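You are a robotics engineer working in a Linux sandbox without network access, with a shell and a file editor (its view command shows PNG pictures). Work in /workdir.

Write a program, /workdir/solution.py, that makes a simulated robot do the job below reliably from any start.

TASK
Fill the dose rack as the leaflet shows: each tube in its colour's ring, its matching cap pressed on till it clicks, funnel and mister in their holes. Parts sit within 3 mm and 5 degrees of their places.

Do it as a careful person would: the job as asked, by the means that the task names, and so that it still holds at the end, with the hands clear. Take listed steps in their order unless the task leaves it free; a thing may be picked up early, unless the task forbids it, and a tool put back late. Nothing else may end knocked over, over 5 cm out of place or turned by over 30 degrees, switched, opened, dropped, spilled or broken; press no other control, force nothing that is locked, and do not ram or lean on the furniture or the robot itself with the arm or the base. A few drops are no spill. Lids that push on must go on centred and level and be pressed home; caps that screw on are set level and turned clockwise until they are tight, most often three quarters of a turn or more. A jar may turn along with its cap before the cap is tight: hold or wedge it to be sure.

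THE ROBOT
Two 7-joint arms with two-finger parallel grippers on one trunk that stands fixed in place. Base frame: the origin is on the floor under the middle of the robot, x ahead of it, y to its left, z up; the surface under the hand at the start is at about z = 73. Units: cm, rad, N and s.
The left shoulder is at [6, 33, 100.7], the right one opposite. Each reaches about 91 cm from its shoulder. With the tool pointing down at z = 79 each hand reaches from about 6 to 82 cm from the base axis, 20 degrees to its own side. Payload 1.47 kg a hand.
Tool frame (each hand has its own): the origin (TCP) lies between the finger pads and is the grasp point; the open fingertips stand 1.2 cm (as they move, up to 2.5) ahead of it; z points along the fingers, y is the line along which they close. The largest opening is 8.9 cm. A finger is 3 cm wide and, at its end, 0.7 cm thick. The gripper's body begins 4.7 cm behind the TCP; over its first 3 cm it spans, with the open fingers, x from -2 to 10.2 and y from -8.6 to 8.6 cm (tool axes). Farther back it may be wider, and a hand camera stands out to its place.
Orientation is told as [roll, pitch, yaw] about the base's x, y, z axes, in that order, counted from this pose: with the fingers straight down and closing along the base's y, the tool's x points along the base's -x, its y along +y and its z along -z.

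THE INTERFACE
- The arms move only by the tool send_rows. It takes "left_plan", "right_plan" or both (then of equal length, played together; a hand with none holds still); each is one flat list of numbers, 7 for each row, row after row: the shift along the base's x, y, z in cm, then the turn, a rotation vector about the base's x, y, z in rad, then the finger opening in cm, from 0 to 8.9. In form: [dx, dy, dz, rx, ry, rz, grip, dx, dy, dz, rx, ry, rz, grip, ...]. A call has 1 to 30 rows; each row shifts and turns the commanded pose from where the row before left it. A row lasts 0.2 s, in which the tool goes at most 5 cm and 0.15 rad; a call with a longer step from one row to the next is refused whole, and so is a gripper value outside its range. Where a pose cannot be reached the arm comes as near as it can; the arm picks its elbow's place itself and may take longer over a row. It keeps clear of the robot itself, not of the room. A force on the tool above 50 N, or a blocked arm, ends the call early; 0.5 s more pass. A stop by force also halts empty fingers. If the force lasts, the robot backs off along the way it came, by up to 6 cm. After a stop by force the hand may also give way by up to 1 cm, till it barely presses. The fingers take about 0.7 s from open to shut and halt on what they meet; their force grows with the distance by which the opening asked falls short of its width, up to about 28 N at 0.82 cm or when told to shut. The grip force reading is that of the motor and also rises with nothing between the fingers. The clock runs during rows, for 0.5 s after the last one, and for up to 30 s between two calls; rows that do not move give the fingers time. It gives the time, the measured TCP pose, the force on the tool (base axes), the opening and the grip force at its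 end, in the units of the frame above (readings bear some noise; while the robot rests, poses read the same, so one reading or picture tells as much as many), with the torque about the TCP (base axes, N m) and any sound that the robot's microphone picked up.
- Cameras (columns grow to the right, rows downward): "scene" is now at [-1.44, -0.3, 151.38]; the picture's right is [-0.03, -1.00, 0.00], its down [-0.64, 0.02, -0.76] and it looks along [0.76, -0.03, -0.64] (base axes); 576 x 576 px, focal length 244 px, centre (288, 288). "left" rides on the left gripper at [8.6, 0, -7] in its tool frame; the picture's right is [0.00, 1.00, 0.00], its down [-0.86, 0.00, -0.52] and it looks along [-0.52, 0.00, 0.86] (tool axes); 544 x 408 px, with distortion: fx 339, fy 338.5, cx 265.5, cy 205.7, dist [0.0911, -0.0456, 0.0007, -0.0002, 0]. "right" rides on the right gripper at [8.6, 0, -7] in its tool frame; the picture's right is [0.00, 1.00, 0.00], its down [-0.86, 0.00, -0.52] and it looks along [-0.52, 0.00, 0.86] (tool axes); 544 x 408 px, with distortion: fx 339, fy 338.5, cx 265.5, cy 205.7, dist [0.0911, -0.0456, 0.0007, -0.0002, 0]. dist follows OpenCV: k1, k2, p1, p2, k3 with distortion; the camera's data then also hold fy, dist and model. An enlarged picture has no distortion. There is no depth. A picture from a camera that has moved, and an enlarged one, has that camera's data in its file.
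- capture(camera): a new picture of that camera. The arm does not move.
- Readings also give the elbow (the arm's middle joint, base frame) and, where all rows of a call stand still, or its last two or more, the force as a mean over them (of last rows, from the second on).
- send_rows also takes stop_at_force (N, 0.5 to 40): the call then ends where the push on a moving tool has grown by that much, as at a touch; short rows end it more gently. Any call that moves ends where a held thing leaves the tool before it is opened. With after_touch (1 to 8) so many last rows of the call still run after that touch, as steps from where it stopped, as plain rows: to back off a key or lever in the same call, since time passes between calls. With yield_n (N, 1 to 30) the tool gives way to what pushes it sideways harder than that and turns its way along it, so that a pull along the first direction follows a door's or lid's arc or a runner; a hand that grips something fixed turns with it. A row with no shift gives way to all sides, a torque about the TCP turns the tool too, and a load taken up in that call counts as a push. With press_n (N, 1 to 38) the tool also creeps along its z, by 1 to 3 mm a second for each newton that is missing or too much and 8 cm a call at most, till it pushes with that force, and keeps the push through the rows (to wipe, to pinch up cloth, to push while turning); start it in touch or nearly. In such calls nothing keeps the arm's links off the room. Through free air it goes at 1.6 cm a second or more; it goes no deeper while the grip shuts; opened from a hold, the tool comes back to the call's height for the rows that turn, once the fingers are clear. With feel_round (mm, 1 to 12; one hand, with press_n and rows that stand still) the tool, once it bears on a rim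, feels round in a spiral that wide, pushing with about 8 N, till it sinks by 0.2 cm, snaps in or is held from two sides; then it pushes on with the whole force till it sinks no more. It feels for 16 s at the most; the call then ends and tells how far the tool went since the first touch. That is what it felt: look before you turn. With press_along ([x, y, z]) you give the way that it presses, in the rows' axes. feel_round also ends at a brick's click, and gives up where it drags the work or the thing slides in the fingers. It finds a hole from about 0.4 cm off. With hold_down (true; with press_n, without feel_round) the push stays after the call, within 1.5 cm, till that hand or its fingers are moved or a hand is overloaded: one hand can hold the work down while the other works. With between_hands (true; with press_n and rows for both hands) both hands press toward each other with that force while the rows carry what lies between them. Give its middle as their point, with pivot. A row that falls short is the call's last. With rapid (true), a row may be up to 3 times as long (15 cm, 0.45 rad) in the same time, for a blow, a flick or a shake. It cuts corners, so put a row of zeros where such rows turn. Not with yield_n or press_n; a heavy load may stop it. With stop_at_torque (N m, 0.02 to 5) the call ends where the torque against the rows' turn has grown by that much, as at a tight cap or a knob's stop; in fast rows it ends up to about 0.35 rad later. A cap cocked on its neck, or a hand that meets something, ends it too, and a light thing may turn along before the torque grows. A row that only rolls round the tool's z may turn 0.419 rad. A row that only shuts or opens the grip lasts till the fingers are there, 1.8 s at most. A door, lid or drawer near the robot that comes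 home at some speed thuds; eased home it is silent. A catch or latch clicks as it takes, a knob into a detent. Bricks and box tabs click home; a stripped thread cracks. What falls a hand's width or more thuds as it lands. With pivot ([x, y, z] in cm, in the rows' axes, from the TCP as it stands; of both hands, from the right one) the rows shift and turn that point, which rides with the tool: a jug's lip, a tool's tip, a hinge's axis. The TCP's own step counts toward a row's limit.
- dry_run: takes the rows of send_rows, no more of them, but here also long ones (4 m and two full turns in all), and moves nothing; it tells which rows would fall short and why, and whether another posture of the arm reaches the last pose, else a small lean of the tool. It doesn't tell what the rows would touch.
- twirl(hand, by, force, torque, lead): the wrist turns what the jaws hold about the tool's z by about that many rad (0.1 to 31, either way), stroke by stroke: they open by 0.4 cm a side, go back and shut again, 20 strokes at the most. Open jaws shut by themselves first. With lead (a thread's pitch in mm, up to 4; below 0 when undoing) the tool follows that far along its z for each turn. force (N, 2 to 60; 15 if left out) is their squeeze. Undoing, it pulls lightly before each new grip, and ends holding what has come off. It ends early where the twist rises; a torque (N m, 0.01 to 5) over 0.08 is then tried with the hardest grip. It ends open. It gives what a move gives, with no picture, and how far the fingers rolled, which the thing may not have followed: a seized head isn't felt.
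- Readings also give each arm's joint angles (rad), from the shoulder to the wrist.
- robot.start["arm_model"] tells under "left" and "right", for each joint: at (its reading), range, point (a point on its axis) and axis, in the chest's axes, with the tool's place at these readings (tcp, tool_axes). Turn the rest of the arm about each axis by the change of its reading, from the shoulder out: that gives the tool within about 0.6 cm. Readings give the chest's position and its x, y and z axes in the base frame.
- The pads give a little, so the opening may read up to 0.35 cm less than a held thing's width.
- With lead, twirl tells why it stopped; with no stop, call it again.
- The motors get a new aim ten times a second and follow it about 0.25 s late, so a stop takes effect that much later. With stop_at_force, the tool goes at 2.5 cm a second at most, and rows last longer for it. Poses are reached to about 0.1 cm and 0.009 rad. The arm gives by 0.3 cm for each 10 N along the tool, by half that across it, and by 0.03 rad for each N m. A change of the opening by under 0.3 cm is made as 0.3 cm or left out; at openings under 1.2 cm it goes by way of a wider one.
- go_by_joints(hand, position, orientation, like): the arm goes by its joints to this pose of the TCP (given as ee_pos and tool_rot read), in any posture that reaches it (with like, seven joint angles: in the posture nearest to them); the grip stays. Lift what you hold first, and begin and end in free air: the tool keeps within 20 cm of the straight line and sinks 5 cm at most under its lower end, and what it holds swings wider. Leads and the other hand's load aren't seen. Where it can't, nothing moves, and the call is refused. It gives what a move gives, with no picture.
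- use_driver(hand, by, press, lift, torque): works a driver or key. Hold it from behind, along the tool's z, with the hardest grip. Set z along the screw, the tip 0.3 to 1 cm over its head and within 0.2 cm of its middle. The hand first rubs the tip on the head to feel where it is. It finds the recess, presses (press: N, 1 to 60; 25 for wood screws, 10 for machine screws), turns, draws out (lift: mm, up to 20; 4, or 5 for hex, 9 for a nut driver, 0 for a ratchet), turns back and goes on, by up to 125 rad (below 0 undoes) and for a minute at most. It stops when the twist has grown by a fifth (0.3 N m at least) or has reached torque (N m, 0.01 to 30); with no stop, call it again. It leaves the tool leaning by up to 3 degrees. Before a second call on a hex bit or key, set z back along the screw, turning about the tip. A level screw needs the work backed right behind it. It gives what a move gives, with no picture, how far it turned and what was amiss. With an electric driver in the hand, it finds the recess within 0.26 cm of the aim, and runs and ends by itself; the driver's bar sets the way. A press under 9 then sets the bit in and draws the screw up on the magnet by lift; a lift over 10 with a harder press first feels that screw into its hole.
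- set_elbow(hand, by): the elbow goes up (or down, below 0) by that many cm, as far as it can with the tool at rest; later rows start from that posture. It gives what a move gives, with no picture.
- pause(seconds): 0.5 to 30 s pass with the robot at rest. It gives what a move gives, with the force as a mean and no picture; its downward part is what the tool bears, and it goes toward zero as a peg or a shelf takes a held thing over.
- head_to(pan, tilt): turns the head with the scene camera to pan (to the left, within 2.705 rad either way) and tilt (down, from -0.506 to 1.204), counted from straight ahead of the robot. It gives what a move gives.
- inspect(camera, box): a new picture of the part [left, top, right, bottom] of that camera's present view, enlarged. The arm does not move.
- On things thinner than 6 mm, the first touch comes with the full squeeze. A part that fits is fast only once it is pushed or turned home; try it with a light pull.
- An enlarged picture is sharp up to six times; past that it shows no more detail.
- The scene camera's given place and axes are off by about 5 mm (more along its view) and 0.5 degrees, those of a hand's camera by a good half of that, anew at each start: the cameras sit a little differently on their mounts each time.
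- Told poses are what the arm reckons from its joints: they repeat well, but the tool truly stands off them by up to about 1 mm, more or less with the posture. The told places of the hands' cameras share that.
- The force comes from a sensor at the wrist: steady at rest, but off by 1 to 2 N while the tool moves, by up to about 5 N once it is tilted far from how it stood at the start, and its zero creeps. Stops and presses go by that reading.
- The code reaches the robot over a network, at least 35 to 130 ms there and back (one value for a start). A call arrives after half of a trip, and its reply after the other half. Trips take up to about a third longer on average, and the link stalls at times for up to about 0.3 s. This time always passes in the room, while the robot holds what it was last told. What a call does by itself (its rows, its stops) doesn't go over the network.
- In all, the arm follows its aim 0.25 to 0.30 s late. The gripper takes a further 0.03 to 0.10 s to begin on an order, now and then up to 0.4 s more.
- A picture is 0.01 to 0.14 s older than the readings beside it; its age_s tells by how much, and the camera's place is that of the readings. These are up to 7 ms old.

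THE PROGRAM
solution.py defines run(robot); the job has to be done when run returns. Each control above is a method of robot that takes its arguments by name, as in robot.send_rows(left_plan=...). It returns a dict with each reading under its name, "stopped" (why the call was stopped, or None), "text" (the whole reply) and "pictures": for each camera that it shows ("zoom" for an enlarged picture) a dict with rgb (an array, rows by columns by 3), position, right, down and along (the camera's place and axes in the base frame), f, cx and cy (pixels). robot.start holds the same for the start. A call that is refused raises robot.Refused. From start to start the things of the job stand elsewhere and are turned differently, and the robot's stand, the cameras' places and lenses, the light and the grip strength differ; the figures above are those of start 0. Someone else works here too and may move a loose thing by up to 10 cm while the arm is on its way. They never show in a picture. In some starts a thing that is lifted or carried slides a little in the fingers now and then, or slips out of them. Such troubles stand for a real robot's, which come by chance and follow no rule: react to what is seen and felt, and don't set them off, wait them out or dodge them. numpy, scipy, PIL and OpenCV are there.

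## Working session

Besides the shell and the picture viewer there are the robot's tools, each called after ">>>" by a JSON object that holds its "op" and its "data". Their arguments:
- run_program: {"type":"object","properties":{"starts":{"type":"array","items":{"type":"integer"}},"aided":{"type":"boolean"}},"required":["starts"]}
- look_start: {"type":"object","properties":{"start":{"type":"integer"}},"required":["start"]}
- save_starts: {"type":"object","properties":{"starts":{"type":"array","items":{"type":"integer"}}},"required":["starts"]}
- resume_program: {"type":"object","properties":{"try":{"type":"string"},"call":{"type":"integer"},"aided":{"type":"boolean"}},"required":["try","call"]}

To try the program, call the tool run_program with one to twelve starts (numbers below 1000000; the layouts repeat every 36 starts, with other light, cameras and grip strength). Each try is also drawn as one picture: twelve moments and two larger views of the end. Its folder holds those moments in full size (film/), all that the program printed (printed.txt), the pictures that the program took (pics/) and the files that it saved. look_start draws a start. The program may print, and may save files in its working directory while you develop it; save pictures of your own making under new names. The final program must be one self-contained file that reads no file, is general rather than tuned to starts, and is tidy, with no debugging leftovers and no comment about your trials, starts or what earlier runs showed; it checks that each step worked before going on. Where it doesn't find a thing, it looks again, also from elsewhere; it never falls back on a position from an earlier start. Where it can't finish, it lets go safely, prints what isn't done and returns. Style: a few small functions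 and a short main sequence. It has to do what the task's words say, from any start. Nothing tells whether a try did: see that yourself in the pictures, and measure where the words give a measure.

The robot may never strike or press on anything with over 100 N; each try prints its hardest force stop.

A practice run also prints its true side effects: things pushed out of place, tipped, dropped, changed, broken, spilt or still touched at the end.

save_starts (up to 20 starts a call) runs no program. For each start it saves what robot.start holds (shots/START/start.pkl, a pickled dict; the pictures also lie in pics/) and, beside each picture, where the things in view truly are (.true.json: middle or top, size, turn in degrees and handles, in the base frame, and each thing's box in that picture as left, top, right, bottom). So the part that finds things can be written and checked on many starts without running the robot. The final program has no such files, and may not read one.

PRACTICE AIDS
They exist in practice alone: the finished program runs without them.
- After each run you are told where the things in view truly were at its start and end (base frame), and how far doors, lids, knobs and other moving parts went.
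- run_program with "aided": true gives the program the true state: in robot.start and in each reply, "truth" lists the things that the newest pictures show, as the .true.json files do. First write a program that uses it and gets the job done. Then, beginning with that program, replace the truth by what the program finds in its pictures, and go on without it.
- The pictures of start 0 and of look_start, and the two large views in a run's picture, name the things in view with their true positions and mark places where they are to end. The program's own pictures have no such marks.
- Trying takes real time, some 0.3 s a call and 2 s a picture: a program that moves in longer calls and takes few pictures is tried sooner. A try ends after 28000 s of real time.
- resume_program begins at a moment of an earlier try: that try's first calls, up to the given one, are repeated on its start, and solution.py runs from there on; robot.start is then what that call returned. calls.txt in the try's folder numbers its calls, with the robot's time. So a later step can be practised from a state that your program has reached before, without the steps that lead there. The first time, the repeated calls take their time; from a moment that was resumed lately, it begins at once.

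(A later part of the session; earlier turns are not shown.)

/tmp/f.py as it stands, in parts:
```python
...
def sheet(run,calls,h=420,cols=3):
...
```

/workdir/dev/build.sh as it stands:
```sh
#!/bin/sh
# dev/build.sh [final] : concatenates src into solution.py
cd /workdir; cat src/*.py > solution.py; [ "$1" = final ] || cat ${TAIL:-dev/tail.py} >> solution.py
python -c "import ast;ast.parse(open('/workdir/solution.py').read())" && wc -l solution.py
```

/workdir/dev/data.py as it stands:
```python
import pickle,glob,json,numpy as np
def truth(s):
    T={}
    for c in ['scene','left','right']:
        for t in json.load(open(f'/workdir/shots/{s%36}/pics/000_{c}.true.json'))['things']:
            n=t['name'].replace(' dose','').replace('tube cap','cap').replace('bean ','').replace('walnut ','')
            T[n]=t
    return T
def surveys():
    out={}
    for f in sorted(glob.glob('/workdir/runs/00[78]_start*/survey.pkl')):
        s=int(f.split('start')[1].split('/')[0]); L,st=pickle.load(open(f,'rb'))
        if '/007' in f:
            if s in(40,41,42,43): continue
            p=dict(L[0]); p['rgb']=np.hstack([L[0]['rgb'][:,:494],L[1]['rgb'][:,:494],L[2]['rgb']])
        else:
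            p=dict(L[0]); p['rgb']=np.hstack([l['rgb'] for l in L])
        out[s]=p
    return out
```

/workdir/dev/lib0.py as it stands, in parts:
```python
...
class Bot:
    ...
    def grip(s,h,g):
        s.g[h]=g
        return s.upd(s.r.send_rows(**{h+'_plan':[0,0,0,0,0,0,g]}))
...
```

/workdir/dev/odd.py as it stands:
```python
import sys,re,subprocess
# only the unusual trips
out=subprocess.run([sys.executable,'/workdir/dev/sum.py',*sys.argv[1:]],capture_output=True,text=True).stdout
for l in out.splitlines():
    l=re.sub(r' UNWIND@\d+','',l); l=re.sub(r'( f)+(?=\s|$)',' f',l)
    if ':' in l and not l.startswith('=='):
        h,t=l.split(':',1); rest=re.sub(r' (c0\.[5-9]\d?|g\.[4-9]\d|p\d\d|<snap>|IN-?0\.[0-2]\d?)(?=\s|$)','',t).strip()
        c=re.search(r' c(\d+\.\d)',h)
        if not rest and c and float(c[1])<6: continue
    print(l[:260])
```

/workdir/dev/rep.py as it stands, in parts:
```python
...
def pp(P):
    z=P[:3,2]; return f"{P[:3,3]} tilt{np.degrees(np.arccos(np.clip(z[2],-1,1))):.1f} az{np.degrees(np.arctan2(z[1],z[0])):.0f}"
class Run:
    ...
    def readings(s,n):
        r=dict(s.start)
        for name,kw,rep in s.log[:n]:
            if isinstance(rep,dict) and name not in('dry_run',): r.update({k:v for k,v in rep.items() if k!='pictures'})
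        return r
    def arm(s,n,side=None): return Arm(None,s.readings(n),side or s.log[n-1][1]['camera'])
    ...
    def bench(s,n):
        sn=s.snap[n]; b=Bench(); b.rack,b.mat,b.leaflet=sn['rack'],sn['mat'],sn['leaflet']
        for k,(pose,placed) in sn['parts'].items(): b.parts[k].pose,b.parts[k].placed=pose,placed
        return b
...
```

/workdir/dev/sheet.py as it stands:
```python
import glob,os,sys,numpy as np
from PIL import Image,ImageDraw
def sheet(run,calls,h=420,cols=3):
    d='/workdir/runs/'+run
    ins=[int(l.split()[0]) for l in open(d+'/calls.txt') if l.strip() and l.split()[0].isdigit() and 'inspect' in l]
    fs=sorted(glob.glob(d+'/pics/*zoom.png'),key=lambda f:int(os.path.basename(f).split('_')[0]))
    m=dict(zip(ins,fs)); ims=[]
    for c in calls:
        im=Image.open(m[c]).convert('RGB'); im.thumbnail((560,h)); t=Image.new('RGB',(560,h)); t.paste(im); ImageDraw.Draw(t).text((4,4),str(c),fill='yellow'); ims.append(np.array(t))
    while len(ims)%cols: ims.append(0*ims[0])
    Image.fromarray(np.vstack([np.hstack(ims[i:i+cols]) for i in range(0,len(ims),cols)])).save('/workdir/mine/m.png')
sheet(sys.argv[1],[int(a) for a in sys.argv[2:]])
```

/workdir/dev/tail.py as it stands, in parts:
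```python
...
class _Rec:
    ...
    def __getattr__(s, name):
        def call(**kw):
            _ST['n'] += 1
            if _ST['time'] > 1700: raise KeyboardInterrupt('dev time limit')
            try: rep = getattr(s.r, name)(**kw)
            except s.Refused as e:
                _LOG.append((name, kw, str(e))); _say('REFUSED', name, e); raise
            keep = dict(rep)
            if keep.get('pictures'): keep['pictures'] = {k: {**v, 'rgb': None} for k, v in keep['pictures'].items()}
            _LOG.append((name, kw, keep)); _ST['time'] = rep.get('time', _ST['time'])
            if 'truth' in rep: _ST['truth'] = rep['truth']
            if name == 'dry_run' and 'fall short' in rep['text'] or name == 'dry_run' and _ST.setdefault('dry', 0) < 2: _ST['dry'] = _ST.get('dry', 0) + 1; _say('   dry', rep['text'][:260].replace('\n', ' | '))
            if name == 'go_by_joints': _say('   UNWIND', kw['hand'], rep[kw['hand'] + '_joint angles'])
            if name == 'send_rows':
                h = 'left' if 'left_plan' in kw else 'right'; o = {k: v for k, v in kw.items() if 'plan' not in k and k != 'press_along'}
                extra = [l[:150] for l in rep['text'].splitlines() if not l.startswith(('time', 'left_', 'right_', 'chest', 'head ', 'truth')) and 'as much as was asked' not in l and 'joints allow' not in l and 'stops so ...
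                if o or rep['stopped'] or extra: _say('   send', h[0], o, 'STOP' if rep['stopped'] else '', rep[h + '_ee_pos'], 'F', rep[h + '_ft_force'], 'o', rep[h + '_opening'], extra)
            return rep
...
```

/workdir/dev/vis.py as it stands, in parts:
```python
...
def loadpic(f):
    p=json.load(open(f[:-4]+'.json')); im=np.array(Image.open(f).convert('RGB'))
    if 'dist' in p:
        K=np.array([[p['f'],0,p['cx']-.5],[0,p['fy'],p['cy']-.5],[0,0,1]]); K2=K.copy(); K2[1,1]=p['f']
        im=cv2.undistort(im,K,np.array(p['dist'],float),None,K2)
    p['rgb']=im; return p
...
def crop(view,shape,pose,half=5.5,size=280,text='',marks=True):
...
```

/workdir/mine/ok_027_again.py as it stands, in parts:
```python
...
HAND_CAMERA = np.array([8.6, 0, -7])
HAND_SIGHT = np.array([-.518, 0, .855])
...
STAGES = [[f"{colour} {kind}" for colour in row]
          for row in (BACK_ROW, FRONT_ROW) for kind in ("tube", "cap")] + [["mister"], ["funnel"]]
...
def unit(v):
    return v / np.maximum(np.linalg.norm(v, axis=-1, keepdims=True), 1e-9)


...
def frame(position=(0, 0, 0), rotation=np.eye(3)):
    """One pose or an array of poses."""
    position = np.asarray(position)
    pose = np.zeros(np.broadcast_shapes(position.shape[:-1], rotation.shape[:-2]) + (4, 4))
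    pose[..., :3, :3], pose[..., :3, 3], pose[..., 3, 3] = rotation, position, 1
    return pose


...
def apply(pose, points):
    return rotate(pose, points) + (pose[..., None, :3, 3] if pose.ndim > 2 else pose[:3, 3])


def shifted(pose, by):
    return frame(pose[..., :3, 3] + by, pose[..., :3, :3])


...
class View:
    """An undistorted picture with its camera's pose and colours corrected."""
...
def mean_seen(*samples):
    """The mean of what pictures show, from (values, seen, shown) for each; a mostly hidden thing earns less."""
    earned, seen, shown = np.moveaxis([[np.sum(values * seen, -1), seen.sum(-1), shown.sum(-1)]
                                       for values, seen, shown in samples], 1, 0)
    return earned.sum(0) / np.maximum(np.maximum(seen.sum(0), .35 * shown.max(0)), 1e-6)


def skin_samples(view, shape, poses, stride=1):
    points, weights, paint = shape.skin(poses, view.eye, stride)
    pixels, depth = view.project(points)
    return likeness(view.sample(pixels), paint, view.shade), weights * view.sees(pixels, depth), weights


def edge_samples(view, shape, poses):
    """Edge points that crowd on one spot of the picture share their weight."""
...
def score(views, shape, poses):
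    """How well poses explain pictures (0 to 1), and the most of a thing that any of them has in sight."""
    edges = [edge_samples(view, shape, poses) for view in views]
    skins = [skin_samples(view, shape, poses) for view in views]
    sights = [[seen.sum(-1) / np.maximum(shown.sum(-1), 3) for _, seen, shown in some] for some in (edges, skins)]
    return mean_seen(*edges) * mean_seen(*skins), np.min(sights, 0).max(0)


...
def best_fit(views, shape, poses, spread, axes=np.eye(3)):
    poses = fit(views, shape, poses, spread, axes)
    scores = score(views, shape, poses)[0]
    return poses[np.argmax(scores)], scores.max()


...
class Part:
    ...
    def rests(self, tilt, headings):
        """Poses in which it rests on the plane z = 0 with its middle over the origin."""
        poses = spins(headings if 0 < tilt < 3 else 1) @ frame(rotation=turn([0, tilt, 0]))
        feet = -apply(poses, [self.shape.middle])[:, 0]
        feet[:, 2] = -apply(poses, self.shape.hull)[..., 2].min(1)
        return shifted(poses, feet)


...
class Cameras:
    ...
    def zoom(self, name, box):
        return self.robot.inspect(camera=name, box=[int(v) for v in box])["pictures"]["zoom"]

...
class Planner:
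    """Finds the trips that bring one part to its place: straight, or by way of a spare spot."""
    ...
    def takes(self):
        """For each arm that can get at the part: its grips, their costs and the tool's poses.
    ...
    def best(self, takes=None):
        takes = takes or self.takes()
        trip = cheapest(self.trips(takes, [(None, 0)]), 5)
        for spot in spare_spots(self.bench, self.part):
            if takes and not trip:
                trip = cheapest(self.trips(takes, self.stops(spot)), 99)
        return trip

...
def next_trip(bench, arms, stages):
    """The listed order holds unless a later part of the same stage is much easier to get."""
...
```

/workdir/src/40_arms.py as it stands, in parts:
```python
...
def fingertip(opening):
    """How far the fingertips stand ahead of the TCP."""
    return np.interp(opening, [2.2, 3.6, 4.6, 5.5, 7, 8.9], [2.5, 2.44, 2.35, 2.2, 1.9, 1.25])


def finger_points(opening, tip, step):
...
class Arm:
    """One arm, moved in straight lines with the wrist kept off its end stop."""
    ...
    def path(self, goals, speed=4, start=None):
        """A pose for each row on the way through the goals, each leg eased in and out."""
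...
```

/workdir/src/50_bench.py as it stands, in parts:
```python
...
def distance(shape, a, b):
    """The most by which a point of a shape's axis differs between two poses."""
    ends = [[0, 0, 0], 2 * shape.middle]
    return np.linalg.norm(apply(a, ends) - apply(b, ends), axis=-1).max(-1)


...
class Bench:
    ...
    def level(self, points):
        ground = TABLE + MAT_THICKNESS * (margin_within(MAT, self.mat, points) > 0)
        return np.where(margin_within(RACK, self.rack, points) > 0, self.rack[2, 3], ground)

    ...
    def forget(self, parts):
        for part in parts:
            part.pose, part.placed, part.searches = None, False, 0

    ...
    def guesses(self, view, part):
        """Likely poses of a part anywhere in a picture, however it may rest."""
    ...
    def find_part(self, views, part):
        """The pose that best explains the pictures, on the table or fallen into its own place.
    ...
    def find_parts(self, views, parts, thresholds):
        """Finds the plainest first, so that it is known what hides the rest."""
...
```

View /workdir/mine/m.png

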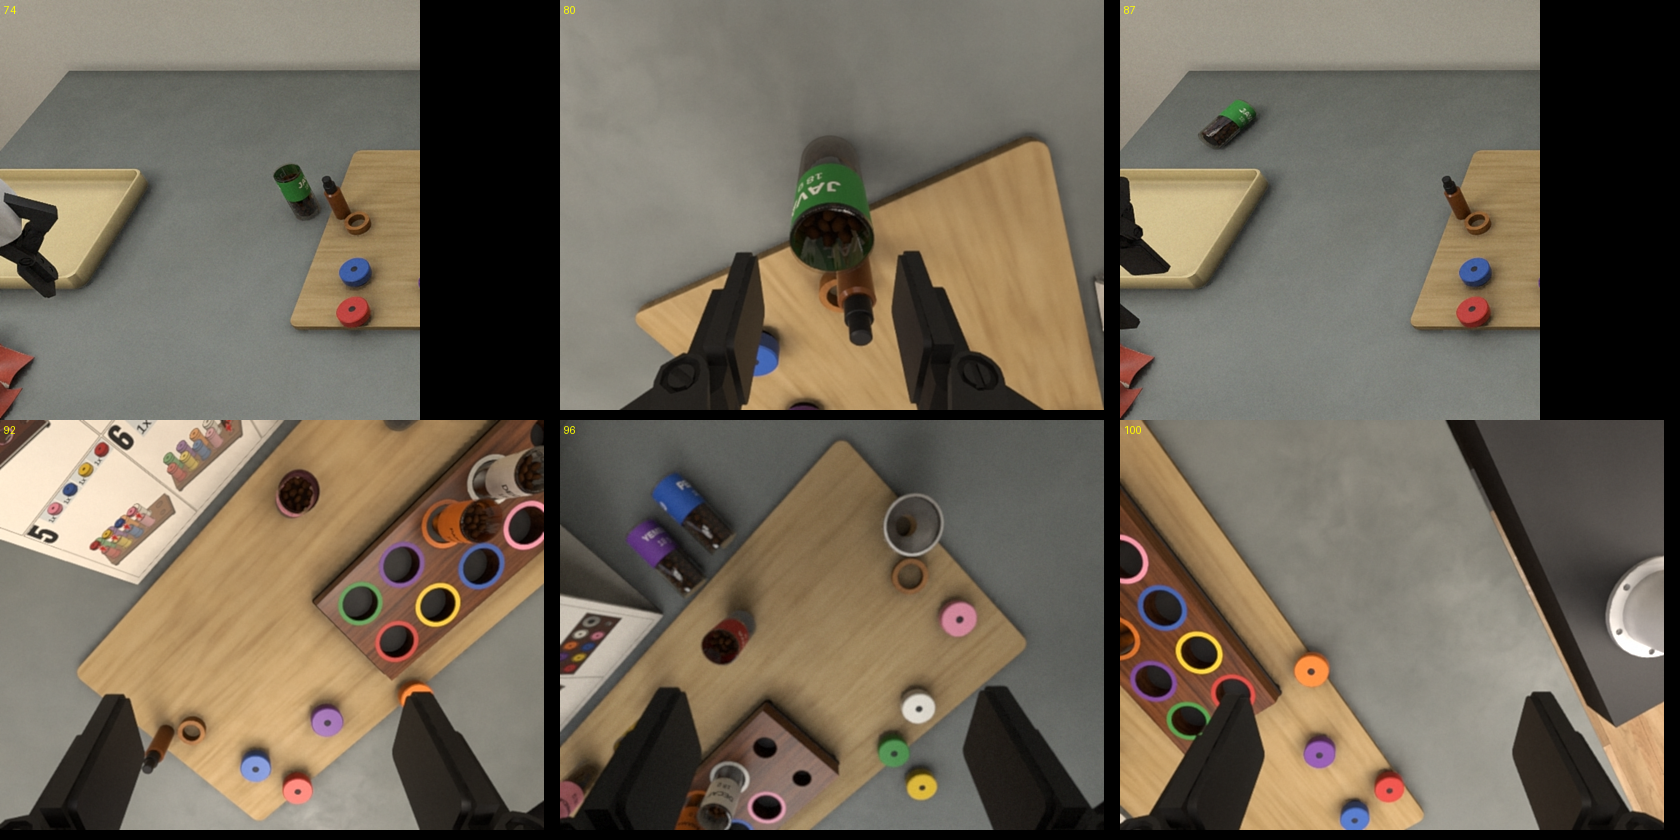

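```bash
cd /workdir && awk '$2>1290 && $2<1700 {printf "%s:%s(%d) ", $1, substr($4,1,1), $2}' runs/032_start1049/calls.txt | fold -w 220; sed -i 's/> 1700: raise/> 2600: raise/' dev/tail.py; dev/build.sh
```

```text
703:s(1290) 704:i(1290) 705:i(1290) 706:i(1290) 707:d(1291) 708:s(1294) 709:i(1295) 710:s(1298) 711:d(1298) 712:s(1303) 713:i(1303) 714:s(1306) 715:g(1307) 716:d(1311) 717:s(1316) 718:i(1316) 719:d(1316) 720:s(1320) 721:
i(1320) 722:d(1320) 723:s(1322) 724:i(1322) 725:d(1323) 726:s(1325) 727:i(1325) 728:s(1330) 729:g(1331) 730:d(1331) 731:s(1338) 732:s(1339) 733:i(1339) 734:d(1339) 735:s(1345) 736:i(1345) 737:d(1345) 738:s(1348) 739:i(13
48) 740:d(1348) 741:s(1351) 742:i(1351) 743:s(1355) 744:i(1375) 745:i(1375) 746:i(1376) 747:d(1376) 748:s(1380) 749:i(1380) 750:s(1384) 751:d(1384) 752:s(1387) 753:i(1387) 754:s(1391) 755:d(1396) 756:s(1401) 757:i(1401) 
758:d(1401) 759:s(1405) 760:i(1405) 761:d(1405) 762:s(1408) 763:i(1408) 764:d(1408) 765:s(1410) 766:i(1411) 767:s(1415) 768:d(1415) 769:s(1422) 770:s(1422) 771:i(1422) 772:d(1423) 773:s(1429) 774:i(1429) 775:d(1429) 776:
s(1431) 777:i(1432) 778:d(1432) 779:s(1434) 780:i(1434) 781:s(1439) 782:g(1440) 783:i(1464) 784:i(1464) 785:i(1464) 786:d(1465) 787:s(1468) 788:i(1468) 789:s(1472) 790:g(1473) 791:d(1474) 792:s(1477) 793:i(1477) 794:s(14
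80) 795:d(1487) 796:s(1491) 797:i(1491) 798:d(1491) 799:s(1495) 800:i(1495) 801:d(1495) 802:s(1498) 803:i(1498) 804:d(1498) 805:s(1501) 806:i(1501) 807:s(1505) 808:d(1505) 809:s(1512) 810:s(1513) 811:i(1513) 812:d(1513) 
813:s(1519) 814:i(1519) 815:d(1519) 816:s(1522) 817:i(1522) 818:d(1522) 819:s(1525) 820:i(1525) 821:s(1530) 822:d(1560) 823:s(1563) 824:i(1563) 825:s(1564) 826:s(1568) 827:s(1569) 828:s(1571) 829:s(1575) 830:i(1575) 831:
s(1576) 832:s(1581) 833:i(1581) 834:s(1585) 835:s(1586) 836:s(1587) 837:s(1592) 838:i(1592) 839:i(1592) 840:i(1592) 841:i(1599) 842:i(1599) 843:i(1599) 844:d(1599) 845:s(1603) 846:i(1603) 847:s(1607) 848:d(1607) 849:s(16
10) 850:i(1610) 851:s(1613) 852:d(1620) 853:s(1624) 854:i(1624) 855:d(1624) 856:s(1628) 857:i(1628) 858:d(1628) 859:s(1631) 860:i(1631) 861:d(1631) 862:s(1633) 863:i(1634) 864:s(1638) 865:g(1639) 866:d(1640) 867:s(1646) 
868:s(1647) 869:i(1647) 870:d(1647) 871:s(1653) 872:i(1653) 873:d(1653) 874:s(1657) 875:i(1657) 876:d(1657) 877:s(1660) 878:i(1660) 879:s(1665) 880:g(1666) 881:i(1696) 882:i(1696) 883:i(1696) 884:d(1697) 1750 solution.py
```

>>> {"op": "run_program", "data": {"starts": [1049]}}

```text
start 1049: the program ran to its end; ended at 941 s after 523 calls; force stops 0; side effects: none; picture: runs/033_start1049/film.png
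truly, at the start (base frame, cm): walnut dose rack middle [56.5, 2.5, 75.7], turned -90.0 degrees; red dose tube middle [71.1, -17.1, 78.2], turned 126.0 degrees; yellow dose tube middle [70.4, -2.1, 78.2], turned 170.0 degrees; blue dose tube middle [82.4, -23.0, 74.8], turned -2.0 degrees; pink dose tube middle [72.1, 11.6, 78.2], turned 141.0 degrees; green dose tube middle [65.0, 48.4, 77.2], turned -171.0 degrees; purple dose tube middle [81.6, -17.4, 74.8], turned 86.0 degrees; orange dose tube middle [72.2, -9.8, 78.2], turned -72.0 degrees; white dose tube middle [63.2, 35.0, 78.2], turned -136.0 degrees; bean funnel middle [66.0, -37.7, 76.8], turned 60.0 degrees; bean mister middle [63.6, 42.5, 77.8], turned -37.0 degrees; red tube cap middle [46.3, 36.0, 75.0], turned 158.0 degrees; yellow tube cap middle [39.9, -17.5, 74.0], turned 113.0 degrees; blue tube cap middle [52.5, 37.4, 75.0], turned -93.0 degrees; pink tube cap middle [54.3, -35.3, 75.0], turned 50.0 degrees; green tube cap middle [46.9, -18.7, 75.0], turned -84.0 degrees
truly, at the end (base frame, cm): walnut dose rack middle [56.5, 2.5, 75.7], turned -90.0 degrees; red dose tube middle [53.6, 14.2, 79.5], turned 158.0 degrees; yellow dose tube middle [53.4, 8.4, 79.5], turned -165.0 degrees; blue dose tube middle [53.6, 2.7, 79.5], turned -105.0 degrees; pink dose tube middle [53.6, -2.9, 79.5], turned -157.0 degrees; green dose tube middle [59.5, 14.1, 79.5], turned 52.0 degrees; purple dose tube middle [59.6, 8.3, 79.5], turned 1.0 degrees; orange dose tube middle [59.6, 2.7, 79.5], turned 22.0 degrees; white dose tube middle [59.6, -2.9, 79.5], turned -163.0 degrees; bean funnel middle [59.4, -9.2, 78.1], turned 130.0 degrees; bean mister middle [53.4, -9.2, 79.1], turned -129.0 degrees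; red tube cap middle [53.6, 14.2, 84.0], turned -152.0 degrees; yellow tube cap middle [53.4, 8.4, 84.0], turned 92.0 degrees; blue tube cap middle [53.6, 2.7, 84.0], turned 158.0 degrees; pink tube cap middle [53.6, -2.9, 84.0], turned 38.0 degrees; green tube cap middle [59.5, 14.1, 84.0], turned -177.0 degrees
The rack is filled.
```

```bash
cd /workdir && python dev/odd.py 033 | grep -vE "p3$" ; awk '$2>1130 && $2<1295 {printf "%s:%s(%d) ", $1, substr($4,1,1), $2}' runs/032_start1049/calls.txt | fold -w 220; echo; cat runs/032_start1049/pics/1050_zoom.json | head -c 700; echo; cat src/45_cameras.py; cat dev/vis.py | head -40
```

```text
== 033_start1049
 cal [56.48  2.47 77.5 ] tilt0.1 az111 misfit 0.5  f
98 t188 purple tube right c12.6 beta105 [ 77.4 -17.1 74.8] tilt89.9 az-4 stop [32.9 3.6 74.7] tilt90.0 az-60: c0.73 g.85 setdown
116 t225 purple tube left c5.8 beta50 [32.9 3.6 74.7] tilt90.0 az-60 stop [35. 0. 73.]: c0.76 g.90 setdown
269 t493 blue tube right c7.5 beta105 [ 78.2 -22.9 74.8 ] tilt89.9 az-2 stop [32.9 3.6 74.7] tilt90.0 az-60: c0.68 g.72 setdown
288 t533 blue tube right c3.9 beta-40 [32.8 3.6 74.7] tilt90.0 az-60: c0.56 STOP@295(the held thing left the tool; the commanded pose is now the ) TRAVELFAIL@295 setdown f
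485 t866 funnel right c0.5 beta-20 [ 66.0 -37.7 74.0]: c0.85 STOP@491(the held thing left the tool; the commanded pose is now the ) TRAVELFAIL@491 setdown f
523 t941 ('none', []):
end 523 941 1062
613:s(1130) 614:d(1131) 615:s(1137) 616:s(1138) 617:i(1138) 618:d(1138) 619:s(1145) 620:i(1145) 621:d(1145) 622:s(1149) 623:i(1149) 624:d(1149) 625:s(1152) 626:i(1152) 627:s(1156) 628:d(1163) 629:s(1166) 630:i(1166) 631:
s(1167) 632:s(1171) 633:s(1172) 634:s(1174) 635:s(1177) 636:i(1178) 637:s(1179) 638:s(1181) 639:i(1181) 640:s(1184) 641:s(1186) 642:s(1188) 643:s(1190) 644:s(1191) 645:s(1193) 646:s(1197) 647:i(1197) 648:i(1198) 649:i(11
98) 650:d(1199) 651:s(1202) 652:i(1202) 653:s(1203) 654:s(1207) 655:s(1208) 656:s(1210) 657:s(1214) 658:i(1214) 659:s(1215) 660:s(1218) 661:i(1218) 662:s(1220) 663:s(1223) 664:s(1225) 665:s(1227) 666:s(1228) 667:s(1230) 
668:s(1234) 669:i(1234) 670:i(1234) 671:i(1234) 672:d(1235) 673:s(1240) 674:i(1240) 675:s(1241) 676:s(1246) 677:s(1247) 678:s(1249) 679:s(1252) 680:i(1252) 681:s(1253) 682:s(1256) 683:i(1256) 684:s(1258) 685:s(1261) 686:
s(1263) 687:s(1265) 688:s(1266) 689:s(1268) 690:s(1271) 691:i(1271) 692:i(1272) 693:i(1272) 694:d(1272) 695:s(1275) 696:i(1275) 697:s(1276) 698:s(1281) 699:s(1282) 700:s(1284) 701:s(1286) 702:s(1287) 703:s(1290) 704:i(12
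90) 705:i(1290) 706:i(1290) 707:d(1291) 708:s(1294) 
{"position": [-2.25, 0.0, 149.98], "right": [0.0003, -1.0, 0.0], "down": [-0.7628, -0.0002, -0.6467], "along": [0.6467, 0.0002, -0.7628], "f": 961.9, "cx": 865.8, "cy": 289.8, "age_s": 0.047}
# ---------------------------------------------------------------- cameras

class Cameras:
    """Takes pictures, and learns how each camera truly sits and how it sees colours."""

    def __init__(self, robot):
        self.robot = robot
        self.mounts = {name: np.eye(4) for name in ("scene", "left", "right")}
        self.greys = {}

    def zoom(self, name, box):
        return self.robot.inspect(camera=name, box=[int(v) for v in box])["pictures"]["zoom"]

    def picture(self, name):
        first = self.robot.start["pictures"][name]
        height, width = first["rgb"].shape[:2]
        if name != "scene":
            return self.zoom(name, [0, 0, width, height])
        side = min(int(.6 * first["f"]), width // 3)
        left, top = (width - 3 * side) // 2, (height - side) // 2
        tiles = [self.zoom(name, [left + i * side, top, left + (i + 1) * side, top + side]) for i in range(3)]
        return {**tiles[0], "rgb": np.hstack([tile["rgb"] for tile in tiles])}

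    def look(self, name, reference=None):
        """A new view. A camera's first one sets its colours: by the table, or by another view."""
        picture = self.picture(name)
        if name not in self.greys:
            raw = View(name, picture, np.eye(4), 1.)
            pixels = grid(*(np.arange(10, size * .6 if reference else size, 10) for size in raw.size))
            spots = raw.on_level(pixels, TABLE)
            if reference:
                theirs = reference.project(spots)[0]
                ratios = (raw.sample(pixels) / (reference.sample(theirs) + 1e-3))[reference.inside(theirs)]
            else:
                ratios = raw.sample(pixels)[(spots[:, 0] < 43) & (abs(spots[:, 1]) < 35)]
            self.greys[name] = np.median(ratios, 0)
        return View(name, picture, self.mounts[name], self.greys[name])

    def calibrate(self, views, racks, footing):
        """Sets the mounts so that all views agree on the rack, and it stands on its footing.

        Gives the rack's pose and the worst misfit in pixels.
        """
        names = list(self.mounts)
        marks = []
        for view, rack in zip(views, racks):
            found = match_edges(view, RACK, rack[None], .1)
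            good = (found.quality[0] > .6) & (RACK.edge_table[:, 6] != PAINTS["walnut"][0])
            normals = found.normals[0, good]
            pixels = view.project(found.points[0, good])[0] + normals * found.offsets[0, good, None]
            marks.append((RACK.edge_table[good, :3], normals, pixels))

        def misses(x, wobble):
            twists = x[:24].reshape(4, 6) * [MOUNT_SPREAD[name] for name in names + ["rack"]]
            for name, twist in zip(names, twists):
                self.mounts[name] = frame(twist[:3], turn(twist[3:]))
            rack = nudged(racks[-1], twists[3], racks[-1][:3, 3])
            result = []
            for view, (points, normals, pixels), shift in zip(views, marks, x[24:].reshape(-1, 3) * wobble):
                view.pose = view.told @ self.mounts[view.camera]
                result.append(np.sum((view.project(apply(rack, points) + shift)[0] - pixels) * normals, 1))
            return rack, result

        def costs(x):
            rack, result = misses(x, ARM_WOBBLE)
            return np.concatenate([*result, x, [15 * (np.sort(apply(rack, RACK_FEET)[:, 2])[2] - footing)]])

        rack, result = misses(least_squares(costs, np.zeros(24 + 3 * len(views)), loss="soft_l1").x, 0)
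        return rack, max(np.median(abs(r)) if len(r) > 30 else np.inf for r in result)


import glob,json,sys,time
from PIL import Image
sys.path.insert(0,'/workdir/dev')
from data import truth,surveys
for f in sorted(glob.glob('/workdir/src/*.py')): exec(compile(open(f).read(),f,'exec'))
def loadpic(f):
    p=json.load(open(f[:-4]+'.json')); im=np.array(Image.open(f).convert('RGB'))
    if 'dist' in p:
        K=np.array([[p['f'],0,p['cx']-.5],[0,p['fy'],p['cy']-.5],[0,0,1]]); K2=K.copy(); K2[1,1]=p['f']
        im=cv2.undistort(im,K,np.array(p['dist'],float),None,K2)
    p['rgb']=im; return p
def canvas(view,k=1): return cv2.resize(np.clip(view.rgb*120,0,255).astype(np.uint8),None,fx=k,fy=k,interpolation=cv2.INTER_CUBIC)
def draw(im,view,shape,pose,k=1,text=None,col=(0,255,255)):
    m=match_edges(view,shape,pose[None],.1); px=view.project(m.points[0])[0]
    for p,s,sh,q,o,sl in zip(px,m.seen[0],m.shown[0],m.quality[0],m.offsets[0],m.slack[0]):
        if sh and abs(p).max()<5000: cv2.circle(im,tuple(((p+.5)*k*16-8).astype(int)),int(10*max(1,k/1.5)),(col if q>.3 and abs(o)<sl else (255,0,255)) if s else (0,0,255),-1,cv2.LINE_AA,4)
    if text:
        p=view.project(apply(pose,shape.middle))[0]*k
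        cv2.putText(im,text,(int(p[0])-20,int(p[1])+45),0,.4,(255,255,255),1,cv2.LINE_AA)
def survey_view(s,S={}):
    if not S: S.update(surveys())
    p=S[s]; v=View("scene",p,np.eye(4),1.)
    g=np.median(v.sample(v.project(grid(np.arange(32,42),np.arange(-35,35),[73]))[0]),0)
    v=View("scene",p,np.eye(4),g); T=truth(s); b=Bench()
    R,sc=b.find_board(v,RACK,'walnut',77.5,np.arange(72)*np.pi/36,[2,2,1,.03,.03,.2])
    r=T['rack']; d=np.array(r['centre'])+1.75*R[:3,2]-R[:3,3]
    v=View("scene",p,frame(v.pose[:3,:3].T@d),g); b.rack=shifted(R,d); b.find_mat_and_leaflet(v)
    return v,b,T
def crop(view,shape,pose,half=5.5,size=280,text='',marks=True):
    p,d=view.project(apply(pose,shape.middle)); h=half*view.f/d; k=size/(2*h)
    import copy
    v=copy.copy(view); A=np.array([[k,0,(size-1)/2-k*p[0]],[0,k,(size-1)/2-k*p[1]]])
    im=cv2.warpAffine(np.clip(view.rgb*130,0,255).astype(np.uint8),A,(size,size),flags=cv2.INTER_CUBIC)
    if marks:
        m=match_edges(view,shape,pose[None],.1); px=view.project(m.points[0])[0]@A[:,:2].T+A[:,2]
        for p,s,sh,q,o,sl in zip(px,m.seen[0],m.shown[0],m.quality[0],m.offsets[0],m.slack[0]):
            if sh and abs(p).max()<5000: cv2.circle(im,tuple((p*16).astype(int)),12,((0,255,255) if q>.4 and abs(o)<sl else (255,0,255)) if s else (0,0,255),-1,cv2.LINE_AA,4)
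    cv2.putText(im,text,(3,12),0,.42,(255,255,0),1,cv2.LINE_AA); return im
def sheet(ims,cols,f='/workdir/mine/m.png'):
    ims=ims+[ims[0]*0]*(-len(ims)%cols); Image.fromarray(np.vstack([np.hstack(ims[i:i+cols]) for i in range(0,len(ims),cols)])).save(f)
```

```bash
cd /workdir && cat > /tmp/g.py <<'E'
exec(open('/workdir/dev/rep.py').read())
R=Run('033_start1049')
n=max(k for k in R.snap if R.snap[k]['camera']=='scene')
class Yes:
    class Refused(Exception): pass
    def dry_run(s,**k): return {'text':''}
def setup(xy,placed_all=False):
    b=R.bench(n); rd=R.readings(n); arms=[Arm(Yes(),rd,s) for s in ('left','right')]
    if not placed_all:
        b.forget([b.parts['green tube']])
        g=b.parts['green cap']; g.placed=False; g.pose=frame([46.9,-18.7,74])
    p=b.parts['red cap']; p.placed=False; p.pose=shifted(p.rests(np.pi,1)[0],[*xy,float(b.level(np.array([*xy,73.])))])
    return b,arms,p
if __name__=='__main__':
  for xy in [(55.7,22.1),(55.7,24),(55.7,26),(55.7,30),(47,14),(45,14),(66,14)]:
    b,arms,p=setup(xy); t0=time.time()
    P=Planner(b,arms,p); takes=P.takes()
    print(xy,[(a.side,len(g),sorted(set(np.degrees(np.arctan2(-g[:,0,2],-g[:,2,2])).round().astype(int)))) for a,g,c,t in takes])
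    t=next_trip(b,arms,STAGES)
    print('   ',t and (t.part.name,t.arm.side,round(t.cost,1),np.degrees(np.arctan2(-t.grip[0,2],-t.grip[2,2])).round(),t.stop is not None and pp(t.stop),t.rolls),round(time.time()-t0,1))
E
python /tmp/g.py; python dev/sheet.py 032_start1049 696 704 709 718 721 727
```

```text
(55.7, 22.1) [('left', 7, [np.int64(-140), np.int64(-130), np.int64(140), np.int64(180)])]
    ('red cap', 'left', np.float64(11.6), np.float64(-130.0), '[35.   -1.01 75.52] tilt90.0 az90', False) 1.0
(55.7, 24) [('left', 7, [np.int64(-140), np.int64(-130), np.int64(140), np.int64(180)]), ('right', 3, [np.int64(-140), np.int64(-130), np.int64(140)])]
    ('red cap', 'right', np.float64(11.0), np.float64(-130.0), '[35.51  0.88 75.52] tilt90.0 az-120', False) 1.0
(55.7, 26) [('left', 7, [np.int64(-140), np.int64(-130), np.int64(140), np.int64(180)]), ('right', 3, [np.int64(-140), np.int64(-130), np.int64(140)])]
    ('red cap', 'right', np.float64(11.1), np.float64(-130.0), '[35.51  0.88 75.52] tilt90.0 az-120', False) 1.0
(55.7, 30) [('left', 7, [np.int64(-140), np.int64(-130), np.int64(140), np.int64(180)]), ('right', 3, [np.int64(-140), np.int64(-130), np.int64(140)])]
    ('red cap', 'right', np.float64(11.3), np.float64(-130.0), '[35.51  0.88 75.52] tilt90.0 az-120', False) 1.0
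(47, 14) [('right', 7, [np.int64(-140), np.int64(-130), np.int64(140), np.int64(180)])]
    ('red cap', 'right', np.float64(11.2), np.float64(-130.0), '[35.51  0.88 75.52] tilt90.0 az-120', False) 1.0
(45, 14) [('left', 7, [np.int64(-140), np.int64(-130), np.int64(140), np.int64(180)]), ('right', 19, [np.int64(-150), np.int64(-140), np.int64(-130), np.int64(140), np.int64(150), np.int64(180)])]
    ('red cap', 'right', np.float64(6.4), np.float64(140.0), '[35.51 -0.88 75.22] tilt90.0 az120', False) 1.2
(66, 14) [('left', 4, [np.int64(180)])]
    None 4.4
```

View /workdir/mine/m.png

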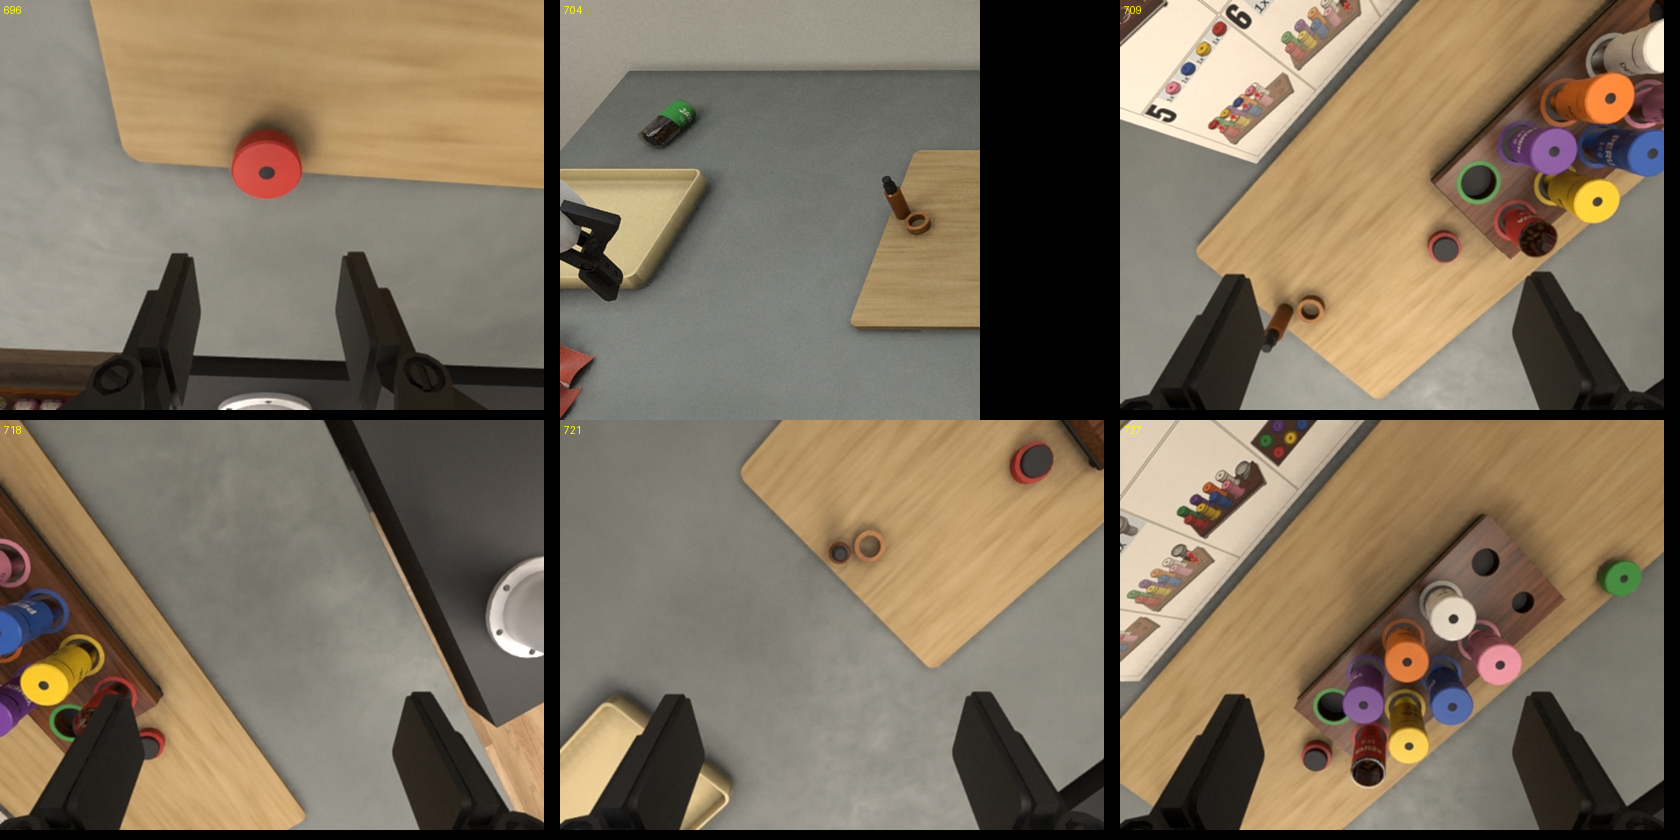

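```bash
cd /workdir && cat > /tmp/h.py <<'E'
exec(open('/tmp/g.py').read().split("if __name__")[0])
d='/workdir/runs/032_start1049'
ins=[int(l.split()[0]) for l in open(d+'/calls.txt') if l.strip() and l.split()[0].isdigit() and 'inspect' in l]
fs=sorted(glob.glob(d+'/pics/*zoom.png'),key=lambda f:int(os.path.basename(f).split('_')[0])); M=dict(zip(ins,fs))
last={c:R.snap[max(k for k in R.snap if R.snap[k]['camera']==c)] for c in ('scene','left','right')}
def vw(c,cam):
    p=loadpic(M[c])
    if cam=='scene':
        t=[loadpic(M[c+i]) for i in range(3)]; p={**t[0],'rgb':np.hstack([x['rgb'] for x in t])}
    v=View(cam,p,last[cam]['mount'],last[cam]['grey'])
    if cam!='scene':
        v.shade=.4
        camT=frame(HAND_CAMERA,np.column_stack([[0,1,0],unit(np.array([-.855,0,-.518])),unit(HAND_SIGHT)]))
        tool=v.told@np.linalg.inv(camT); v.fingers=[apply(tool,finger_points(8.9,fingertip(8.9),.25))]
    return v
V1=[vw(704,'scene'),vw(709,'left'),vw(713,'right')]
V2=[V1[0]]+[vw(c,'left') for c in (718,721,724,727)]+[vw(c,'right') for c in (733,736,739,742)]
if __name__=='__main__':
  for V in (V1,V2):
    b,arms,p=setup((55.7,22.1)); true=p.pose; p.pose=None
    pose,m=b.find_part(V,p); print('found',pp(pose),m)
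    f,m=best_fit(V,p.shape,true[None],[.7,.7,.03,.003,.003,.1]); print('true fit',pp(f),m)
    for v in V:
        e=mean_seen(edge_samples(v,p.shape,f[None])); s=mean_seen(skin_samples(v,p.shape,f[None]))
        G=[g for g in b.guesses(v,p)]; dist=[distance(p.shape,g,f).min().round(1) if len(g) else None for g in G]
        print('  ',v.camera,'edge',e,'skin',s,'sight',score([v],p.shape,f[None])[1],'guess dist',dist)
  sheet([crop(v,p.shape,f,4,330,marks=mk) for mk in (False,True) for v in V1[:2]+V2[1:3]+[V2[4]]],5)
E
python /tmp/h.py
```

```text
found [55.7  22.05 76.  ] tilt180.0 az-66 0.48022136920114533
true fit [55.7  22.05 76.  ] tilt180.0 az-65 0.48028551932391916
   scene edge [0.86] skin [0.9] sight [1.] guess dist [np.float64(2.7), np.float64(22.6), np.float64(3.0), np.float64(23.9), np.float64(1.2), np.float64(23.1)]
   left edge [0.72] skin [0.34] sight [1.] guess dist [np.float64(2.6), None, np.float64(3.0), np.float64(24.5), np.float64(1.3), None]
   right edge [0.] skin [0.] sight [0.] guess dist [None, None, None, None, None, None]
found [55.69 22.02 76.01] tilt180.0 az-103 0.5659440212763601
true fit [55.69 22.02 76.02] tilt179.9 az-97 0.5664833844394878
   scene edge [0.85] skin [0.9] sight [1.] guess dist [np.float64(2.7), np.float64(22.6), np.float64(3.0), np.float64(23.9), np.float64(1.2), np.float64(23.1)]
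   left edge [0.46] skin [0.07] sight [0.03] guess dist [np.float64(2.8), np.float64(24.4), np.float64(3.1), np.float64(23.4), np.float64(1.7), np.float64(17.3)]
   left edge [0.63] skin [0.9] sight [1.] guess dist [np.float64(2.5), None, np.float64(2.9), None, np.float64(1.1), None]
   left edge [0.75] skin [0.69] sight [1.] guess dist [np.float64(2.5), None, np.float64(2.9), None, np.float64(1.0), None]
   left edge [0.69] skin [0.52] sight [0.85] guess dist [np.float64(2.6), None, np.float64(2.9), np.float64(7.2), np.float64(0.9), None]
   right edge [0.] skin [0.] sight [0.] guess dist [None, np.float64(23.6), None, np.float64(23.7), None, np.float64(21.6)]
   right edge [0.] skin [0.] sight [0.] guess dist [None, None, None, None, None, None]
   right edge [0.] skin [0.] sight [0.] guess dist [None, None, None, None, None, None]
   right edge [0.69] skin [0.88] sight [1.] guess dist [np.float64(2.5), None, np.float64(2.8), None, np.float64(1.1), None]
```

View /workdir/mine/m.png

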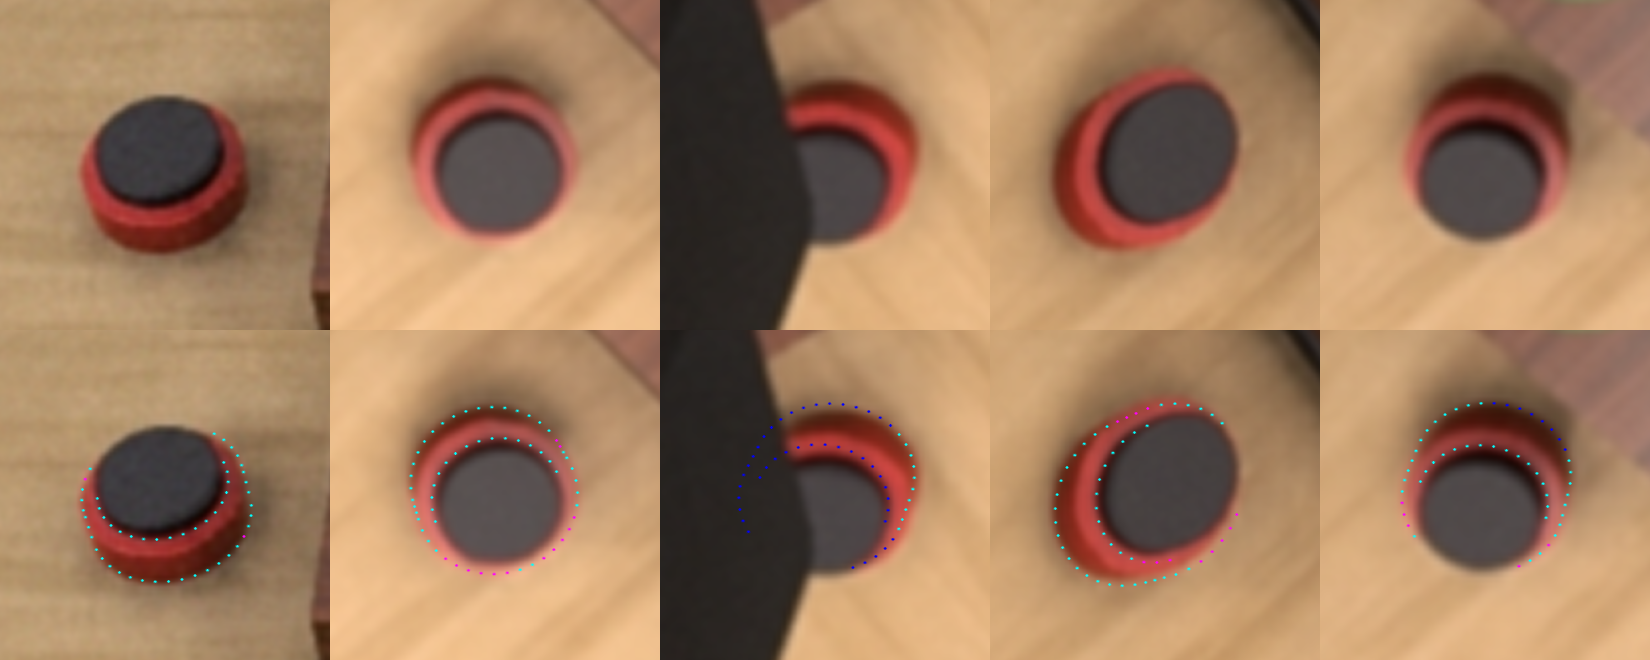

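```bash
cd /workdir && cat > /tmp/i.py <<'E'
exec(open('/tmp/h.py').read().split("if __name__")[0].replace("exec(open('/tmp/g.py').read().split(\"","") if False else open('/tmp/h.py').read().rsplit("if __name__",1)[0])
b,arms,p=setup((55.7,22.1)); p.pose=None
m=b.parts['mister']; m.placed=False; m.pose=frame([63.6,42.5,74]); f=b.parts['funnel']; f.placed=False; f.pose=frame([66,-37.7,74])
g=b.parts['green tube']
for part in (g,p):
    pose,mm=b.find_part(V2,part); print(part.name,pose is not None and pp(pose),mm)
b.find_parts(V2,[g,p],(.5,.33)); print(g.pose is not None and pp(g.pose),pp(p.pose))
base=p.pose
for dx,dy,dz in [(0,0,0),(0,-.1,0),(0,-.2,0),(0,0,-.1),(0,0,.1),(.15,0,0),(-.15,0,0),(0,.2,0)]:
    p.pose=shifted(base,[dx,dy,dz]); P=Planner(b,arms,p); takes=P.takes()
    t=P.best()
    print((dx,dy,dz),[(a.side,len(gg),sorted(set(np.degrees(np.arctan2(-gg[:,0,2],-gg[:,2,2])).round().astype(int).tolist()))) for a,gg,c,tt in takes], t and round(t.cost,1))
E
python /tmp/i.py
```

```text
green tube [ 42.87 -21.96  75.1 ] tilt87.4 az37 0.18041543997233828
red cap [55.69 22.02 76.01] tilt180.0 az-103 0.5659440212763601
False [55.69 22.02 76.01] tilt180.0 az-103
(0, 0, 0) [('left', 4, [180])] None
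(0, -0.1, 0) [('left', 4, [180])] None
(0, -0.2, 0) [('left', 4, [180])] None
(0, 0, -0.1) [('left', 2, [180])] None
(0, 0, 0.1) [('left', 9, [-140, -130, 140, 180])] 9.7
(0.15, 0, 0) [('left', 4, [180])] None
(-0.15, 0, 0) [('left', 4, [180])] None
(0, 0.2, 0) [('left', 4, [180])] None
```

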